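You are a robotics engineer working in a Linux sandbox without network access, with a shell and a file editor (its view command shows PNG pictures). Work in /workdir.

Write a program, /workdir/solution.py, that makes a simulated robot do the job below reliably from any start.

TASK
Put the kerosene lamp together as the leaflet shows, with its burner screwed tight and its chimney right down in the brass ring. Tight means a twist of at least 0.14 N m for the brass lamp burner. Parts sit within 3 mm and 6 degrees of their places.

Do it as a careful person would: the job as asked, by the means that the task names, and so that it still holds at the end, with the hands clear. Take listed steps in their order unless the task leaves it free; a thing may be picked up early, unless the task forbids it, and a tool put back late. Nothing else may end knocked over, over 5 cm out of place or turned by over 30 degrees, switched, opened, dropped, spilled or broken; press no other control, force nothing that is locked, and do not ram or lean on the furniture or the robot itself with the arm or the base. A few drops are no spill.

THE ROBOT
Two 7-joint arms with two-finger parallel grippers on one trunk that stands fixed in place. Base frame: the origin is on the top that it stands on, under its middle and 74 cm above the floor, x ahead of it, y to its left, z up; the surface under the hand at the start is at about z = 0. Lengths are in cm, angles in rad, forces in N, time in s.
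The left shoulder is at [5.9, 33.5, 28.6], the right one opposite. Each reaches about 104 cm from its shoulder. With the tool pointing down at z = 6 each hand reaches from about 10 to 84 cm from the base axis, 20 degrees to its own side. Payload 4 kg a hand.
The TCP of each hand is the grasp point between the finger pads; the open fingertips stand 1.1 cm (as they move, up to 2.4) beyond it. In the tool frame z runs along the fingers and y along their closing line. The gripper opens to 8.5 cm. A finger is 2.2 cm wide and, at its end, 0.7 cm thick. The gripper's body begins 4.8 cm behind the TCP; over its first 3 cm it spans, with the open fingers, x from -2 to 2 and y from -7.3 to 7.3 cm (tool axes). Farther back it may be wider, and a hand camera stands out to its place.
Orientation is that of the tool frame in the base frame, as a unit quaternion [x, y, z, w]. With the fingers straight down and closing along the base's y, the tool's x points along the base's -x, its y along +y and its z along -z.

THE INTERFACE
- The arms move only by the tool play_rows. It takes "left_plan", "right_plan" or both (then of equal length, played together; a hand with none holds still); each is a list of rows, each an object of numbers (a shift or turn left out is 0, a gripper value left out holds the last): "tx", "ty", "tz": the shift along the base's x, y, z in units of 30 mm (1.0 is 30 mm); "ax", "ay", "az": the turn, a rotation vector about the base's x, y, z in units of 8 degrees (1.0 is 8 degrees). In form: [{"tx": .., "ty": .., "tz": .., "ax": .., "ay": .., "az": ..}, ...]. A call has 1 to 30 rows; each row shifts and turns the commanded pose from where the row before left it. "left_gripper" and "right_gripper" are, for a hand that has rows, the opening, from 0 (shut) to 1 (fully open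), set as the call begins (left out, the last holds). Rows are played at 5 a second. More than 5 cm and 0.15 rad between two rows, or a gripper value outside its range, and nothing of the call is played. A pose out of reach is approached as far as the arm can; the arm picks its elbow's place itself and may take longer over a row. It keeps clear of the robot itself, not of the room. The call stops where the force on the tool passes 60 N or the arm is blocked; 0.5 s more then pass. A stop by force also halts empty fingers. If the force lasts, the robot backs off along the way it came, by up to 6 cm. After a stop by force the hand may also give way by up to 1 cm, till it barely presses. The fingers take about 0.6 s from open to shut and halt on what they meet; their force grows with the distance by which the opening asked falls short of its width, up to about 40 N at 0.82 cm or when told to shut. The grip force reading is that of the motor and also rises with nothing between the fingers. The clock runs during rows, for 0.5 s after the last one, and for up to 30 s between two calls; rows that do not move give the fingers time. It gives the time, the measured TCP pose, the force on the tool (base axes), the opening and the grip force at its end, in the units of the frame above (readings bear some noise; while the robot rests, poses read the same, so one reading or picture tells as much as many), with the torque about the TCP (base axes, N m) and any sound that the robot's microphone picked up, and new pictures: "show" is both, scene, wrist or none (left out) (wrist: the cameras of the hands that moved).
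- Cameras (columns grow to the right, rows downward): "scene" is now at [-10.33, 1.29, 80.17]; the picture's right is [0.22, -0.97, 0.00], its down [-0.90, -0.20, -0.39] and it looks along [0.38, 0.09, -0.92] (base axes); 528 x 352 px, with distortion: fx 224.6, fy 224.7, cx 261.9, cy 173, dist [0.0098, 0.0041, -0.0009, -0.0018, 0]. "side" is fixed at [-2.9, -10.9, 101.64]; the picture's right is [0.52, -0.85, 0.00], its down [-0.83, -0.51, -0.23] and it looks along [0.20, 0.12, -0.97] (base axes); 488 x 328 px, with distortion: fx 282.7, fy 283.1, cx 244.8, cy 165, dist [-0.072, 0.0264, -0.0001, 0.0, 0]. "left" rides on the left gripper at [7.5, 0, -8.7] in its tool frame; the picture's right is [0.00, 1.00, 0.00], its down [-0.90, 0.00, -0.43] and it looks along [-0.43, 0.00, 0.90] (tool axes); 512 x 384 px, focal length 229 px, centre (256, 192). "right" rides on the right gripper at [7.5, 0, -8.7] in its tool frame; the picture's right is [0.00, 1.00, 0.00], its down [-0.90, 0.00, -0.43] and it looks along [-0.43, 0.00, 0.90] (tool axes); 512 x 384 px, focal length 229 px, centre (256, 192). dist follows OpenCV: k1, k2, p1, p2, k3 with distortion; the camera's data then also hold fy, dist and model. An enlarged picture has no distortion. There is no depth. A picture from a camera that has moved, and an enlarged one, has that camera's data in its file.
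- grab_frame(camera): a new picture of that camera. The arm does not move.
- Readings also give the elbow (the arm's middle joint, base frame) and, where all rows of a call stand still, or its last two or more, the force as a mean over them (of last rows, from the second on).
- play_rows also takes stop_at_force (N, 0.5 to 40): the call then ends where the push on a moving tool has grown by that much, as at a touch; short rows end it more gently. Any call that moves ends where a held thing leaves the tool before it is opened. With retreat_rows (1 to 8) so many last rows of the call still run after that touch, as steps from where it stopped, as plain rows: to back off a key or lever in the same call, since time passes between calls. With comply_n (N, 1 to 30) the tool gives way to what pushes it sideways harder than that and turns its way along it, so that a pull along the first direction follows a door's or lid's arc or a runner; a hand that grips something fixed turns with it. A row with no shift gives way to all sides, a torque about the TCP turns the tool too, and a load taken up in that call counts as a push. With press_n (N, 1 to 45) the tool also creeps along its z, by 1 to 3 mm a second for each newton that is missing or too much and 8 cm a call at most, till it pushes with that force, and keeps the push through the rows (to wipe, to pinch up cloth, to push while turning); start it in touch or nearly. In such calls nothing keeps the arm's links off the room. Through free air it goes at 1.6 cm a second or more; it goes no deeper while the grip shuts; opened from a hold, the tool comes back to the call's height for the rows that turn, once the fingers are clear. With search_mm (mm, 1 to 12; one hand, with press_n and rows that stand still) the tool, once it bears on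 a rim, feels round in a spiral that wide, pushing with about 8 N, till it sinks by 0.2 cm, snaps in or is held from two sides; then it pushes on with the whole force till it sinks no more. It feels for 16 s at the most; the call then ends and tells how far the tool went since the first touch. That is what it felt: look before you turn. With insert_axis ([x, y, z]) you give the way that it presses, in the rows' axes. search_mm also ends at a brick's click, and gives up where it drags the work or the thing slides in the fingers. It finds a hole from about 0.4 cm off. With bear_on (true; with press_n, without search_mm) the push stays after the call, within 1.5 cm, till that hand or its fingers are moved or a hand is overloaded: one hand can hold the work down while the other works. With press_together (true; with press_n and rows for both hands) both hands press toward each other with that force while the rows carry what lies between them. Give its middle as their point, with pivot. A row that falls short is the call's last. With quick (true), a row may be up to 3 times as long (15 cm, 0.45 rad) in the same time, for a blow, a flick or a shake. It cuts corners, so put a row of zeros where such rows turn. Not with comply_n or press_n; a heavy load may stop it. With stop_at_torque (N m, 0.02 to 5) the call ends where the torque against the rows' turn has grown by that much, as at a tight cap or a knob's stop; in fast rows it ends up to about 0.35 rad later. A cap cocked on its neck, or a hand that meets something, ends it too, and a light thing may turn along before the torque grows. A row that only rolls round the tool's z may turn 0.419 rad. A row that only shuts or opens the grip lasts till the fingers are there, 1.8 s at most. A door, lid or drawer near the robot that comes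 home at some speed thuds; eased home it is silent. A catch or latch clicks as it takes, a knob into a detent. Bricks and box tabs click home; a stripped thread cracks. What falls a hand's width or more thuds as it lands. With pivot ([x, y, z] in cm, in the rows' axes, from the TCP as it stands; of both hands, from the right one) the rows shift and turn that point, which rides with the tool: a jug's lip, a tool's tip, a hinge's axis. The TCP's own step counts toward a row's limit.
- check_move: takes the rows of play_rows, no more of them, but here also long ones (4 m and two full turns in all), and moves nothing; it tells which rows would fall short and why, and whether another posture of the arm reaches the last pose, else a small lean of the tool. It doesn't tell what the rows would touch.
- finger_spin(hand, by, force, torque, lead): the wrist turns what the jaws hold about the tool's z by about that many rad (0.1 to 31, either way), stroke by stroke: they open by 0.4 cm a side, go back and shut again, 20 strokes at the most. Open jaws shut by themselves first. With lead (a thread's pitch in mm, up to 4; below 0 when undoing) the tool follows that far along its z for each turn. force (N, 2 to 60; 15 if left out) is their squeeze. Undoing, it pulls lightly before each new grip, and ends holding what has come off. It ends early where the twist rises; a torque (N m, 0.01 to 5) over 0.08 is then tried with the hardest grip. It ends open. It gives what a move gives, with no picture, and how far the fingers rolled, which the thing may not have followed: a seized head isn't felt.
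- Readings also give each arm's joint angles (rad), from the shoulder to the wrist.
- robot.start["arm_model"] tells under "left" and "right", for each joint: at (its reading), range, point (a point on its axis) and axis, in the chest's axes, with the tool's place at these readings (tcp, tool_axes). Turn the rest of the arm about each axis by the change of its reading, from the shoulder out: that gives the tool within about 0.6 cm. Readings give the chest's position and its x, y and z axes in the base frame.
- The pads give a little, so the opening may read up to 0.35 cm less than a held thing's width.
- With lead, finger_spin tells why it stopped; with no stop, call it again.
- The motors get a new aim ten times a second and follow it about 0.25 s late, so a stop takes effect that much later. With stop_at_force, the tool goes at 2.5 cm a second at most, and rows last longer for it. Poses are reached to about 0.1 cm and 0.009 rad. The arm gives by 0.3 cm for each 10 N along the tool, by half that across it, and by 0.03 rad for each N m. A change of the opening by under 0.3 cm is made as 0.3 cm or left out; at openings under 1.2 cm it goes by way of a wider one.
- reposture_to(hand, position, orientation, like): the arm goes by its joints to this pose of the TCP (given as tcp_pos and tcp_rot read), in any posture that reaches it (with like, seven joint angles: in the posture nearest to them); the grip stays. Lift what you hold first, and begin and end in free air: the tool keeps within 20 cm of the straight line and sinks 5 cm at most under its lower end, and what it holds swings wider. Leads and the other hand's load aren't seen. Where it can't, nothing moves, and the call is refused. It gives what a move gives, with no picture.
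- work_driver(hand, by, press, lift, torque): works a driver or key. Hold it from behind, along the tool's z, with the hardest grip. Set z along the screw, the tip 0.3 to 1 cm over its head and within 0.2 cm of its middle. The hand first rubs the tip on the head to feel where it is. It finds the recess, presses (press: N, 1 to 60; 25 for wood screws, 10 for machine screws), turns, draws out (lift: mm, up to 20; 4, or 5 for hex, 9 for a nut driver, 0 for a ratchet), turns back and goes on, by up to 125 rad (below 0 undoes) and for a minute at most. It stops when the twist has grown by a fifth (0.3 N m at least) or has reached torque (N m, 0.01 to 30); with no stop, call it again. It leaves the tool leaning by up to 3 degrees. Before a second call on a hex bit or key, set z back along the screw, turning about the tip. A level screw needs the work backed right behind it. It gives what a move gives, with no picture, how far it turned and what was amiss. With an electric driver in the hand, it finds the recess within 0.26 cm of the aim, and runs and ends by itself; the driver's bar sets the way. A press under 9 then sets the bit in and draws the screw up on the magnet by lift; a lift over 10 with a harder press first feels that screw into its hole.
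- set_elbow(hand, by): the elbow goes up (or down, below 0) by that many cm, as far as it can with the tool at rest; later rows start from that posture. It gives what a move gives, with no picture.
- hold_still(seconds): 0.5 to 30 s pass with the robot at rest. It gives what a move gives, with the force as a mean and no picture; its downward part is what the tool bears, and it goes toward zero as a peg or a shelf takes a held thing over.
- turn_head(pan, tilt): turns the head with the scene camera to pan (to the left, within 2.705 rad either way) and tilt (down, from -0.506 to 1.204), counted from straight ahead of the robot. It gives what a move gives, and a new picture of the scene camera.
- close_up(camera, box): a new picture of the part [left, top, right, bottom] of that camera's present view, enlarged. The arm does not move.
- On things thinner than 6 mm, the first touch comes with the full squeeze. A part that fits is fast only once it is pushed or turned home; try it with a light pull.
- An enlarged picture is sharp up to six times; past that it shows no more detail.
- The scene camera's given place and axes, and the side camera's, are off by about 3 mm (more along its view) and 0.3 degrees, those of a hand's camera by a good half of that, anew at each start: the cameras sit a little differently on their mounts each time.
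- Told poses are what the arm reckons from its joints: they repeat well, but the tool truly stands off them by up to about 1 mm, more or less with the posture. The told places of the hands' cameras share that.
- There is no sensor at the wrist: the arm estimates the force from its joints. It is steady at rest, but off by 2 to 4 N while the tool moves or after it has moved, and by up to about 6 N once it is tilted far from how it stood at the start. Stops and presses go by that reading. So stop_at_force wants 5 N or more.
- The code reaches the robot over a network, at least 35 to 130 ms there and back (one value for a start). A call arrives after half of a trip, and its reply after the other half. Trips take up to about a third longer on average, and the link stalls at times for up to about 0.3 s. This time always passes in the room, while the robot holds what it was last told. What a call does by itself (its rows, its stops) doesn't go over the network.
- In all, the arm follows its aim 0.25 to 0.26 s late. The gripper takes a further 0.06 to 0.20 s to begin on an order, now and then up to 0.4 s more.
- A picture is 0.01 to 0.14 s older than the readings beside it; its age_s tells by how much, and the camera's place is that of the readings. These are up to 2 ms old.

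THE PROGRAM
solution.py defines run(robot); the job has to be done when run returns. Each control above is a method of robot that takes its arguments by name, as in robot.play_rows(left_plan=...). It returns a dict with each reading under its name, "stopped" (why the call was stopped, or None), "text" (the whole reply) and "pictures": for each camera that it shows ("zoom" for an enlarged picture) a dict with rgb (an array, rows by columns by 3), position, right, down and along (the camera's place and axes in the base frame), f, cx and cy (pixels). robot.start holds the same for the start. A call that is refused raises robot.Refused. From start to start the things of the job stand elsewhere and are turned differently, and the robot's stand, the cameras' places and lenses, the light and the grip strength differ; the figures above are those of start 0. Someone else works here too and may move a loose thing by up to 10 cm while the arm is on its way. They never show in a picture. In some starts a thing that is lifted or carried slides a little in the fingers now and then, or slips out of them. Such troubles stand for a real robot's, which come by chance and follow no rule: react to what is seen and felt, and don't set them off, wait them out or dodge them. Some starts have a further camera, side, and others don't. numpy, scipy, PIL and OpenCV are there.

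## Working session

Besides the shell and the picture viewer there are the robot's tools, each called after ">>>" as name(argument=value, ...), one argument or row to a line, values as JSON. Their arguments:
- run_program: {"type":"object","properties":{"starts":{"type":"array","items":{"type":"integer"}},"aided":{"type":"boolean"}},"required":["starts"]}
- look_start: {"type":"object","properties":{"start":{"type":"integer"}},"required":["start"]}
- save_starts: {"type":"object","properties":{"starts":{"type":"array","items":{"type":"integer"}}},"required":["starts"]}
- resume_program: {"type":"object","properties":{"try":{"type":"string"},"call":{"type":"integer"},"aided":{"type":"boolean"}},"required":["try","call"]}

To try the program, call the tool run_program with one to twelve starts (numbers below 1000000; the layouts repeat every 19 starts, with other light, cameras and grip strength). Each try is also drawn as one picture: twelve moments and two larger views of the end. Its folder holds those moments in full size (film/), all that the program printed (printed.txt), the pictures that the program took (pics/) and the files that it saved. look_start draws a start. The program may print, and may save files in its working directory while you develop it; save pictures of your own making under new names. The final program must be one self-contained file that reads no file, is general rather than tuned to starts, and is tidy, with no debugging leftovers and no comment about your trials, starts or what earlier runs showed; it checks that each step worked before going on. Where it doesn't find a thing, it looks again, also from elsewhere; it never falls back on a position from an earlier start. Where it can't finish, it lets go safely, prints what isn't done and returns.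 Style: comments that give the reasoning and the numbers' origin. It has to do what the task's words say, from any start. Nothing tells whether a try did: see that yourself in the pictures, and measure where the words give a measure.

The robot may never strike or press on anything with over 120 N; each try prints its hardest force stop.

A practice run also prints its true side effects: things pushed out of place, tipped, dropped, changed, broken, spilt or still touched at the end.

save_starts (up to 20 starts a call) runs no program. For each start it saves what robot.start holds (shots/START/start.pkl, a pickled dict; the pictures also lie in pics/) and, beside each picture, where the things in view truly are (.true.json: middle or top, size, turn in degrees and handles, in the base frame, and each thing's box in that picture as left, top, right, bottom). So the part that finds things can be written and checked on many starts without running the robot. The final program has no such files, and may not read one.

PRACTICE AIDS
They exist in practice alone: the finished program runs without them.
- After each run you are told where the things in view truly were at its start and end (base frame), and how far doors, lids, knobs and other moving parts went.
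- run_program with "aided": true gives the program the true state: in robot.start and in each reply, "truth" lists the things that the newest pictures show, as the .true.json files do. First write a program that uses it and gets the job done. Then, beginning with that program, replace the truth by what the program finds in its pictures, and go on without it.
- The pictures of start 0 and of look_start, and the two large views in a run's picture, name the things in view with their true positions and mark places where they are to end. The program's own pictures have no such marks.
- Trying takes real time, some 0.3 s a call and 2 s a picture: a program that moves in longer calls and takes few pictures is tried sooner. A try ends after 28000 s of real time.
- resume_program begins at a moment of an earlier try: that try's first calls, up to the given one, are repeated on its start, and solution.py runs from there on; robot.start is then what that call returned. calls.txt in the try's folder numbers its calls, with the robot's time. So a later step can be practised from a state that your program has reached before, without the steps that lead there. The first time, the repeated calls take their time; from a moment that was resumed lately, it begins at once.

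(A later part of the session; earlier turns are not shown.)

>>> run_program(
  starts=[0,3,17,10],
  aided=true,
)

```text
start 0: the program ran to its end; ended at 285 s after 133 calls; force stops 0; side effects: none; picture: runs/013_start0/film.png
truly, at the start (base frame, cm): green lamp base middle [21.5, 14.2, 4.1], turned -50.0 degrees; lamp wick middle [21.9, 30.0, 4.4], turned -98.0 degrees; brass chimney ring middle [18.8, -3.0, 1.0], turned -40.0 degrees; steel flame dome middle [0.7, 24.2, 1.6], turned -175.0 degrees; glass lamp chimney middle [16.2, -22.7, 7.0], turned 48.0 degrees; brass lamp burner middle [22.7, 36.0, 4.4], turned -98.0 degrees; leaflet middle [48.2, 8.0, 13.3], turned -86.0 degrees; wooden parts holder middle [22.3, 33.0, 1.5], turned -98.0 degrees
truly, at the end (base frame, cm): green lamp base middle [21.6, 14.4, 4.1], turned -54.0 degrees; lamp wick middle [22.6, 12.9, 9.6], turned -98.0 degrees; brass chimney ring middle [22.6, 13.0, 10.4], turned -100.0 degrees; steel flame dome middle [0.7, 24.2, 1.6], turned -175.0 degrees; glass lamp chimney middle [16.2, -22.7, 7.0], turned 48.0 degrees; brass lamp burner middle [22.6, 13.0, 9.6], turned -103.0 degrees; wooden parts holder middle [22.3, 33.0, 1.5], turned -98.0 degrees; leaflet middle [48.2, 8.0, 13.3], turned -86.0 degrees
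burner set down -0.06
  seated burner right [ 0.01  0.   -0.  ] 0 lean 0.09
    None 3.0 z 12.48 gap 2.31 Fz 12.0 Tz 0.0 base -50.0 rel 140.0 [22.6, 12.9, 10.1]
    None 6.0 z 12.42 gap 2.35 Fz 13.2 Tz 0.01 base -50.0 rel 327.0 [22.6, 12.9, 10.0]
    None 9.0 z 12.44 gap 2.41 Fz 10.8 Tz 0.04 base -50.0 rel 156.0 [22.6, 12.9, 9.9]
    None 12.0 z 12.44 gap 2.31 Fz 12.9 Tz 0.06 base -50.0 rel 347.0 [22.6, 12.9, 9.8]
    e measured one 13.5 z 12.39 gap 2.35 Fz 1.0 Tz 0.15 base -50.0 rel 259.0 [22.6, 12.9, 9.7]
    open 13.5 z 12.39 gap 3.03 Fz 0.6 Tz 0.12 base -50.0 rel 259.0 [22.6, 12.9, 9.7]
    None 16.0 z 12.85 gap 1.5 Fz 12.5 Tz 0.03 base -50.0 rel 109.0 [22.6, 12.9, 9.6]
    open 16.0 z 12.85 gap 2.99 Fz 0.5 Tz 0.0 base -50.0 rel 109.0 [22.6, 12.9, 9.7]
    e measured one 18.4 z 12.83 gap 1.5 Fz -0.5 Tz -0.11 base -49.0 rel 329.0 [22.6, 12.9, 9.6]
    open 18.4 z 12.83 gap 2.96 Fz -0.3 Tz -0.08 base -49.0 rel 329.0 [22.6, 12.9, 9.6]
    None 18.8 z 12.87 gap 1.5 Fz 10.6 Tz 0.14 base -49.0 rel 319.0 [22.6, 12.9, 9.6]
    open 18.8 z 12.87 gap 2.99 Fz -0.6 Tz 0.05 base -49.0 rel 319.0 [22.6, 12.9, 9.6]
    None 19.2 z 12.92 gap 1.5 Fz 12.4 Tz 0.2 base -54.0 rel 311.0 [22.6, 13.0, 9.6]
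    open 19.2 z 12.92 gap 2.96 Fz -0.5 Tz -0.02 base -54.0 rel 311.0 [22.6, 13.0, 9.6]
    None 19.6 z 12.89 gap 1.5 Fz 10.8 Tz 0.19 base -54.0 rel 311.0 [22.6, 13.0, 9.6]
    open 19.6 z 12.89 gap 2.96 Fz -0.1 Tz -0.03 base -54.0 rel 311.0 [22.6, 13.0, 9.6]
wick set down 0.03
  seated wick right [ 0.   -0.12  0.  ] 0 lean 0.01
ring set down 0.06
  seated ring left [ 0.   -0.02  0.05] 0 lean 0.00
dome: the right hand stopped on its way: out of reach
Not done: the right hand stopped on its way: out of reach

start 3: the program ran to its end; ended at 350 s after 173 calls; force stops 0; side effects: none; picture: runs/013_start3/film.png
truly, at the start (base frame, cm): green lamp base middle [20.8, -1.9, 4.1], turned 7.0 degrees; lamp wick middle [17.3, 22.3, 4.4], turned -90.0 degrees; brass chimney ring middle [41.1, -14.2, 1.0], turned 57.0 degrees; steel flame dome middle [8.5, -2.8, 1.6], turned 65.0 degrees; glass lamp chimney middle [17.9, -18.4, 7.0], turned 70.0 degrees; brass lamp burner middle [17.2, 28.3, 4.4], turned -90.0 degrees; leaflet middle [41.3, 14.7, 13.3], turned -95.0 degrees
truly, at the end (base frame, cm): green lamp base middle [21.4, -0.4, 4.1], turned -50.0 degrees; lamp wick middle [22.5, -1.7, 9.6], turned -78.0 degrees; brass chimney ring middle [22.5, -1.7, 10.4], turned 72.0 degrees; steel flame dome middle [22.4, -1.7, 11.3], turned 69.0 degrees; glass lamp chimney middle [22.4, -1.6, 16.7], turned 70.0 degrees; brass lamp burner middle [22.5, -1.7, 9.6], turned -147.0 degrees; leaflet middle [41.3, 14.7, 13.3], turned -95.0 degrees
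burner set down -0.07
  seated burner right [ 0.01  0.09 -0.  ] 0 lean 0.09
    None 3.0 z 12.53 gap 2.41 Fz 11.3 Tz 0.07 base 7.0 rel 92.0 [22.5, -1.7, 10.1]
    None 6.0 z 12.46 gap 2.32 Fz 11.2 Tz 0.09 base 7.0 rel 285.0 [22.5, -1.7, 10.0]
    None 9.0 z 12.34 gap 2.35 Fz 13.2 Tz 0.1 base 7.0 rel 111.0 [22.5, -1.7, 9.9]
    None 12.0 z 12.42 gap 2.41 Fz 13.3 Tz 0.07 base 7.0 rel 299.0 [22.5, -1.7, 9.8]
    None 15.0 z 12.43 gap 2.35 Fz 10.4 Tz 0.08 base 7.0 rel 128.0 [22.5, -1.7, 9.7]
    open 15.0 z 12.43 gap 2.96 Fz -1.9 Tz 0.05 base 7.0 rel 128.0 [22.5, -1.7, 9.7]
    None 17.5 z 12.78 gap 1.39 Fz 12.3 Tz 0.1 base 7.0 rel 340.0 [22.5, -1.7, 9.6]
    open 17.5 z 12.77 gap 3.04 Fz -0.4 Tz 0.08 base 7.0 rel 340.0 [22.5, -1.7, 9.6]
    None 20.0 z 12.74 gap 1.45 Fz 12.6 Tz 0.17 base -47.0 rel 263.0 [22.5, -1.7, 9.6]
    open 20.0 z 12.74 gap 3.04 Fz -0.7 Tz -0.07 base -47.0 rel 264.0 [22.5, -1.7, 9.6]
    e measured one 20.0 z 12.78 gap 1.39 Fz -0.3 Tz 0.11 base -47.0 rel 264.0 [22.5, -1.8, 9.6]
    open 20.0 z 12.78 gap 3.04 Fz -0.6 Tz 0.1 base -47.0 rel 264.0 [22.5, -1.8, 9.6]
    None 20.4 z 12.75 gap 1.48 Fz 11.9 Tz 0.29 base -47.0 rel 263.0 [22.5, -1.8, 9.6]
    open 20.4 z 12.75 gap 2.99 Fz -1.2 Tz 0.1 base -47.0 rel 264.0 [22.5, -1.8, 9.6]
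    None 20.8 z 12.74 gap 1.48 Fz 12.8 Tz 0.28 base -49.0 rel 263.0 [22.5, -1.7, 9.6]
    open 20.8 z 12.74 gap 2.99 Fz -0.4 Tz 0.09 base -49.0 rel 263.0 [22.5, -1.7, 9.6]
    None 21.2 z 12.74 gap 1.48 Fz 12.5 Tz 0.28 base -50.0 rel 263.0 [22.5, -1.7, 9.6]
    open 21.2 z 12.74 gap 2.99 Fz -0.5 Tz 0.08 base -50.0 rel 263.0 [22.5, -1.7, 9.6]
wick set down 0.04
  seated wick right [0.01 0.   0.  ] 0 lean 0.01
ring set down 0.01
  seated ring right [0.01 0.   0.05] 0 lean 0.01
dome set down 0.43
  seated dome left [-0.09  0.    0.  ] 0 lean 0.08
chimney set down -0.04
  seated chimney left [-0.09  0.1   0.  ] 0 lean 0.01

start 17: the program ran to its end; ended at 336 s after 165 calls; force stops 0; side effects: none; picture: runs/013_start17/film.png
truly, at the start (base frame, cm): green lamp base middle [39.6, -24.9, 4.1], turned -28.0 degrees; lamp wick middle [9.9, -12.3, 4.4], turned -7.0 degrees; brass chimney ring middle [24.4, -34.2, 1.0], turned 22.0 degrees; steel flame dome middle [24.8, -17.2, 1.6], turned -39.0 degrees; glass lamp chimney middle [34.4, -50.5, 7.0], turned -119.0 degrees; brass lamp burner middle [4.0, -11.6, 4.4], turned -7.0 degrees; leaflet middle [49.6, -2.8, 13.3], turned -54.0 degrees
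truly, at the end (base frame, cm): green lamp base middle [39.7, -24.9, 4.1], turned -27.0 degrees; lamp wick middle [41.2, -25.7, 9.6], turned 10.0 degrees; brass chimney ring middle [41.2, -25.6, 10.4], turned 21.0 degrees; steel flame dome middle [41.2, -25.7, 11.3], turned -40.0 degrees; glass lamp chimney middle [41.2, -25.6, 16.7], turned -119.0 degrees; brass lamp burner middle [41.2, -25.6, 9.6], turned -1.0 degrees
burner set down -0.03
  seated burner left [-0.01 -0.03 -0.  ] 0 lean 0.01
    None 3.0 z 12.54 gap 2.37 Fz 13.4 Tz 0.25 base -27.0 rel 212.0 [41.2, -25.7, 10.1]
    None 6.0 z 12.6 gap 2.39 Fz 13.4 Tz 0.2 base -27.0 rel 40.0 [41.2, -25.7, 10.0]
    None 9.0 z 12.67 gap 2.39 Fz 12.9 Tz 0.15 base -27.0 rel 229.0 [41.2, -25.7, 9.9]
    None 12.0 z 12.98 gap 1.4 Fz 13.6 Tz 0.09 base -27.0 rel 63.0 [41.2, -25.6, 9.8]
    None 15.0 z 13.0 gap 1.4 Fz 13.7 Tz 0.15 base -27.0 rel 249.0 [41.2, -25.6, 9.7]
    open 15.0 z 13.0 gap 3.04 Fz 1.2 Tz 0.16 base -27.0 rel 249.0 [41.2, -25.6, 9.7]
    None 17.5 z 13.05 gap 1.45 Fz 13.9 Tz 0.14 base -27.0 rel 105.0 [41.2, -25.6, 9.6]
    open 17.5 z 13.05 gap 2.97 Fz 1.1 Tz 0.09 base -27.0 rel 104.0 [41.2, -25.6, 9.6]
    e measured one 18.9 z 13.13 gap 1.4 Fz 1.0 Tz 0.07 base -27.0 rel 26.0 [41.2, -25.6, 9.6]
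    open 18.9 z 13.13 gap 3.04 Fz 0.5 Tz 0.1 base -27.0 rel 26.0 [41.2, -25.6, 9.6]
    None 19.3 z 13.06 gap 1.45 Fz 11.5 Tz 0.19 base -27.0 rel 26.0 [41.2, -25.6, 9.6]
    open 19.3 z 13.06 gap 2.97 Fz 2.1 Tz 0.2 base -27.0 rel 26.0 [41.2, -25.6, 9.6]
    None 19.7 z 13.0 gap 1.45 Fz 10.2 Tz 0.17 base -27.0 rel 26.0 [41.2, -25.6, 9.6]
    open 19.7 z 13.0 gap 2.97 Fz 0.8 Tz 0.17 base -27.0 rel 26.0 [41.2, -25.6, 9.6]
    None 20.0 z 12.9 gap 1.45 Fz 13.5 Tz 0.15 base -27.0 rel 26.0 [41.2, -25.6, 9.6]
    open 20.0 z 12.89 gap 2.97 Fz 1.8 Tz 0.15 base -27.0 rel 26.0 [41.2, -25.6, 9.6]
wick set down -0.01
  seated wick left [-0.01 -0.03  0.  ] 0 lean 0.10
ring set down 0.04
  seated ring left [0.09 0.07 0.05] 0 lean 0.09
dome set down 0.32
  seated dome left [-0.01 -0.03  0.  ] 0 lean 0.09
chimney set down 0.06
  seated chimney right [-0.01  0.07  0.  ] 0 lean 0.00

start 10: the program ran to its end; ended at 405 s after 198 calls; force stops 0; side effects: none; picture: runs/013_start10/film.png
truly, at the start (base frame, cm): green lamp base middle [16.7, -19.5, 4.1], turned 2.0 degrees; lamp wick middle [7.5, 12.2, 4.4], turned -93.0 degrees; brass chimney ring middle [26.9, -5.7, 1.0], turned 146.0 degrees; steel flame dome middle [11.8, -5.8, 1.6], turned -114.0 degrees; glass lamp chimney middle [32.0, -33.5, 7.0], turned -179.0 degrees; brass lamp burner middle [7.8, 18.2, 4.4], turned -93.0 degrees; leaflet middle [47.5, -0.9, 13.3], turned -80.0 degrees
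truly, at the end (base frame, cm): green lamp base middle [16.9, -19.5, 4.1], turned -3.0 degrees; lamp wick middle [18.6, -19.5, 9.6], turned -94.0 degrees; brass chimney ring middle [18.6, -19.5, 10.4], turned 147.0 degrees; steel flame dome middle [18.5, -19.5, 11.3], turned -115.0 degrees; glass lamp chimney middle [18.6, -19.5, 16.7], turned -179.0 degrees; brass lamp burner middle [18.6, -19.6, 9.6], turned 68.0 degrees
burner set down -0.05
  seated burner right [ 0.   -0.09 -0.  ] 0 lean 0.18
    None 3.0 z 12.31 gap 2.32 Fz 14.3 Tz 0.09 base 3.0 rel 265.0 [18.4, -19.6, 10.1]
    None 6.0 z 12.29 gap 2.36 Fz 14.2 Tz 0.02 base 3.0 rel 92.0 [18.4, -19.6, 10.0]
    None 9.0 z 12.21 gap 2.39 Fz 12.4 Tz 0.0 base 3.0 rel 282.0 [18.4, -19.6, 9.9]
    None 12.0 z 12.12 gap 2.32 Fz 13.2 Tz -0.05 base 3.0 rel 114.0 [18.4, -19.5, 9.8]
    e measured one 12.4 z 12.23 gap 2.36 Fz 0.5 Tz 0.1 base 3.0 rel 88.0 [18.4, -19.5, 9.8]
    open 12.4 z 12.22 gap 2.95 Fz 0.0 Tz 0.12 base 3.0 rel 88.0 [18.4, -19.5, 9.8]
    None 14.9 z 12.24 gap 2.39 Fz 12.8 Tz 0.13 base 3.0 rel 305.0 [18.5, -19.5, 9.7]
    open 14.9 z 12.24 gap 3.01 Fz 0.5 Tz 0.1 base 3.0 rel 305.0 [18.5, -19.5, 9.7]
    None 17.4 z 12.21 gap 2.36 Fz 11.4 Tz 0.04 base 3.0 rel 165.0 [18.5, -19.5, 9.6]
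    open 17.4 z 12.2 gap 2.95 Fz 0.8 Tz 0.0 base 3.0 rel 165.0 [18.5, -19.5, 9.6]
    e measured one 19.3 z 12.11 gap 2.36 Fz 0.9 Tz -0.11 base -2.0 rel 71.0 [18.5, -19.6, 9.6]
    open 19.3 z 12.11 gap 2.95 Fz 0.7 Tz -0.07 base -2.0 rel 71.0 [18.5, -19.6, 9.6]
    None 19.7 z 12.74 gap 1.4 Fz 12.5 Tz 0.34 base -3.0 rel 70.0 [18.6, -19.6, 9.6]
    open 19.7 z 12.73 gap 3.04 Fz 0.5 Tz 0.05 base -3.0 rel 70.0 [18.6, -19.6, 9.6]
    None 20.1 z 12.72 gap 1.4 Fz 14.0 Tz 0.22 base -3.0 rel 70.0 [18.6, -19.6, 9.6]
    open 20.1 z 12.72 gap 3.04 Fz 0.5 Tz -0.07 base -3.0 rel 70.0 [18.6, -19.6, 9.6]
    None 20.5 z 12.74 gap 1.4 Fz 12.7 Tz 0.3 base -3.0 rel 70.0 [18.6, -19.6, 9.6]
    open 20.5 z 12.75 gap 3.04 Fz 0.5 Tz 0.03 base -3.0 rel 70.0 [18.6, -19.6, 9.6]
wick set down 0.01
  seated wick right [ 0.   -0.01  0.  ] 0 lean 0.09
ring: MOVED [26.9  -5.7   0.05] [ 25.4  -11.3    0.05] tcp [26.94 -5.67  5.11] [('ring', [25.4, -11.3, 1.0], 0)]
  resurvey [('base', [16.9, -19.5, 4.1], 0), ('burner', [18.6, -19.6, 9.6], 0), ('wick', [18.6, -19.6, 9.6], 0), ('ring', [25.4, -11.3, 1.0], 0), ('dome', [11.8, -5.8, 1.6], 0), ('chimney', [32.0, -33.5, 7.0], 0)]
ring set down 0.67
ring: the ring stops 0.7 cm over its seat
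  resurvey [('base', [16.9, -19.5, 4.1], 0), ('burner', [18.6, -19.6, 9.6], 0), ('wick', [18.6, -19.6, 9.6], 0), ('ring', [18.6, -19.6, 10.4], 0), ('dome', [11.8, -5.8, 1.6], 0), ('chimney', [32.0, -33.5, 7.0], 0)]
ring set down -0.01
  seated ring left [ 0.   -0.01  0.05] 0 lean 0.00
dome set down 0.36
  seated dome left [-0.1  -0.01  0.  ] 0 lean 0.01
chimney set down -0.0
  seated chimney right [0.   0.09 0.  ] 0 lean 0.01
```

```bash
cd /workdir; cat > tmp/calls.py <<'E'
import pickle,sys,numpy as np
log,calls=pickle.load(open(sys.argv[1]+'/log.pkl','rb'))
a,b=int(sys.argv[2]),int(sys.argv[3]);t0=0
for i,(c,arg,r) in enumerate(calls):
    dt=r.get('clock',t0)-t0;t0=r.get('clock',t0)
    if a<=i+1<=b:
        h=arg.get('hand') or ('left' if 'left_plan' in arg else 'right')
        print(i+1,c[:6],'sim %.1f wall %.1f'%(dt,r['wall'][1]-r['wall'][0]),{k[-7:]:(round(v,2) if isinstance(v,float) else v) for k,v in arg.items() if k not in('box','position','orientation','like')},*([h[0],r[h+'_tcp_pos'],'F',r[h+'_force'],'T',r[h+'_torque'],r[h+'_finger_gap'],r[h+'_grasp_force'],np.round(r[h+'_joint angles'],1).tolist() if len(sys.argv)>4 else '',r['stopped'] or ''] if h+'_force' in r else []))
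E
python3 tmp/calls.py runs/013_start17 60 86 | cut -c1-330; python3 - <<'E'
import pickle,numpy as np
for s in (0,3,17,10):
    log,calls=pickle.load(open(f'/workdir/runs/013_start{s}/log.pkl','rb'))
    D={};t0=0
    for c,a,r in calls:
        dt=r.get('clock',t0)-t0;t0=r.get('clock',t0)
        k=c+('_press' if 'press_n' in a else '')
        D.setdefault(k,[]).append((dt,r['wall'][1]-r['wall'][0]))
    print(s,{k:(len(v),np.sum(v,0).round().tolist()) for k,v in D.items()},calls[-1][2]['wall'][1]-calls[0][2]['wall'][0])
E
```

```text
60 play_r sim 2.0 wall 7.8 {'ht_plan': 4, 'gripper': 0.35} r [41.24, -25.67, 13.0] F [-0.7, 0.1, 1.2] T [-0.01, -0.05, 0.16] 3.04 0.0  
61 play_r sim 3.9 wall 9.9 {'ht_plan': 14, 'gripper': 0.52} r [41.26, -25.63, 13.02] F [-1.0, 0.8, 0.7] T [-0.17, -0.26, 0.11] 4.44 0.2  
62 play_r sim 0.8 wall 2.1 {'ht_plan': 1} r [41.22, -25.73, 13.13] F [-1.8, 0.5, 0.4] T [-0.15, -0.29, 0.15] 4.44 0.0  
63 play_r sim 7.4 wall 43.8 {'ht_plan': 30, 'press_n': 13.0, '_torque': 0.25, 'gripper': 0.0} r [41.18, -25.59, 13.05] F [-1.7, -0.2, 13.9] T [0.19, 0.3, 0.14] 1.45 33.3  
64 play_r sim 2.0 wall 7.5 {'ht_plan': 4, 'gripper': 0.35} r [41.17, -25.6, 13.05] F [0.4, -1.3, 1.1] T [0.15, 0.21, 0.09] 2.97 0.0  
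65 play_r sim 3.6 wall 9.3 {'ht_plan': 13, 'gripper': 0.52} r [41.21, -25.7, 13.1] F [0.0, 0.0, 0.9] T [-0.14, 0.1, 0.38] 4.37 0.1  
66 play_r sim 0.8 wall 2.2 {'ht_plan': 1} r [41.2, -25.68, 13.19] F [0.2, 0.0, 0.5] T [-0.14, 0.07, 0.15] 4.37 0.1  
67 play_r sim 5.8 wall 33.8 {'ht_plan': 30, 'press_n': 13.0, '_torque': 0.25, 'gripper': 0.0} r [41.21, -25.64, 13.13] F [-1.5, -0.7, 1.0] T [0.0, -0.35, 0.07] 1.4 34.0  stopped in row 20 (right hand): the torque grew by the amount asked; the commanded pose is now the measured one
68 play_r sim 1.6 wall 5.8 {'ht_plan': 4, 'gripper': 0.35} r [41.21, -25.64, 13.13] F [-1.1, -0.5, 0.5] T [0.01, -0.36, 0.1] 3.04 0.2  
69 play_r sim 2.6 wall 6.7 {'ht_plan': 9, 'gripper': 0.52} r [41.22, -25.62, 13.65] F [-0.7, 1.0, 0.6] T [-0.21, -0.14, 0.16] 4.44 0.0  
70 play_r sim 0.8 wall 2.1 {'ht_plan': 1} r [41.25, -25.71, 13.22] F [0.2, 1.9, 2.2] T [-0.24, 0.08, 0.08] 4.44 0.2  
71 play_r sim 4.4 wall 17.7 {'ht_plan': 15, 'press_n': 13.0, 'gripper': 0.0} r [41.23, -25.68, 13.06] F [-2.3, -0.1, 11.5] T [-0.06, -0.04, 0.19] 1.45 33.9  
72 play_r sim 2.2 wall 8.4 {'ht_plan': 4, 'gripper': 0.35} r [41.23, -25.67, 13.06] F [-0.6, -0.7, 2.1] T [-0.05, -0.09, 0.2] 2.97 0.1  
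73 play_r sim 1.9 wall 4.6 {'ht_plan': 6, 'gripper': 0.52} r [41.22, -25.7, 13.2] F [0.3, 0.3, 0.6] T [-0.11, -0.09, 0.06] 4.49 0.1  
74 play_r sim 0.8 wall 1.8 {'ht_plan': 1} r [41.22, -25.7, 13.2] F [-0.7, 0.8, 0.2] T [-0.15, -0.03, 0.14] 4.49 0.0  
75 play_r sim 4.2 wall 17.9 {'ht_plan': 15, 'press_n': 13.0, 'gripper': 0.0} r [41.24, -25.61, 13.0] F [-2.8, 0.8, 10.2] T [-0.32, -0.26, 0.17] 1.45 33.7  
76 play_r sim 2.2 wall 8.3 {'ht_plan': 4, 'gripper': 0.35} r [41.24, -25.61, 13.0] F [-1.6, 0.5, 0.8] T [-0.32, -0.31, 0.17] 2.97 0.1  
77 play_r sim 1.9 wall 4.8 {'ht_plan': 6, 'gripper': 0.52} r [41.17, -25.64, 13.09] F [0.0, -0.6, 1.2] T [0.1, 0.08, 0.07] 4.49 0.0  
78 play_r sim 0.8 wall 1.9 {'ht_plan': 1} r [41.27, -25.74, 13.07] F [-0.4, -0.4, 1.3] T [-0.06, -0.15, 0.08] 4.49 0.1  
79 play_r sim 4.4 wall 15.8 {'ht_plan': 15, 'press_n': 13.0, 'gripper': 0.0} r [41.23, -25.68, 12.9] F [-1.5, -2.8, 13.5] T [0.08, 0.11, 0.15] 1.45 33.2  
80 play_r sim 2.2 wall 7.7 {'ht_plan': 4, 'gripper': 0.35} r [41.23, -25.68, 12.89] F [0.2, -1.0, 1.8] T [0.12, 0.07, 0.15] 2.97 0.1  
81 play_r sim 1.9 wall 4.6 {'ht_plan': 6, 'gripper': 0.52} r [41.23, -25.68, 12.98] F [-1.9, -0.8, 0.8] T [0.06, -0.25, 0.06] 4.49 0.1  
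82 play_r sim 0.8 wall 2.3 {'ht_plan': 1} r [41.24, -25.69, 13.08] F [-1.3, -0.9, 0.7] T [0.04, -0.17, 0.08] 4.49 0.1  
83 play_r sim 1.2 wall 3.2 {'ht_plan': 3} r [41.19, -25.7, 17.91] F [-0.5, 0.1, -0.7] T [-0.04, -0.06, 0.14] 4.49 0.0  
84 close_ sim 0.0 wall 1.3 {'camera': 'right'}
85 play_r sim 4.9 wall 12.6 {'ht_plan': 21} r [41.04, -32.94, 41.99] F [-0.3, -0.4, -0.1] T [-0.05, -0.03, 0.0] 4.49 0.0  
86 repost sim 4.9 wall 13.5 {'hand': 'right'} r [40.97, -32.97, 41.99] F [-1.1, -0.3, -0.4] T [-0.2, -0.22, 0.12] 4.49 0.1  
0 {'play_rows': (82, [189.0, 569.0]), 'turn_head': (1, [1.0, 4.0]), 'close_up': (31, [0.0, 38.0]), 'play_rows_press': (10, [66.0, 324.0]), 'reposture_to': (1, [4.0, 12.0])} 948.3213520050049
3 {'play_rows': (117, [262.0, 821.0]), 'turn_head': (1, [1.0, 5.0]), 'close_up': (41, [0.0, 52.0]), 'reposture_to': (2, [10.0, 27.0]), 'play_rows_press': (11, [73.0, 369.0])} 1274.0803532600403
17 {'play_rows': (111, [266.0, 810.0]), 'turn_head': (1, [2.0, 6.0]), 'close_up': (41, [0.0, 58.0]), 'play_rows_press': (10, [61.0, 306.0]), 'reposture_to': (1, [5.0, 14.0])} 1195.0861041545868
10 {'play_rows': (132, [315.0, 985.0]), 'turn_head': (1, [2.0, 6.0]), 'close_up': (50, [0.0, 70.0]), 'reposture_to': (3, [8.0, 22.0]), 'play_rows_press': (11, [77.0, 370.0])} 1453.9786088466644
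```

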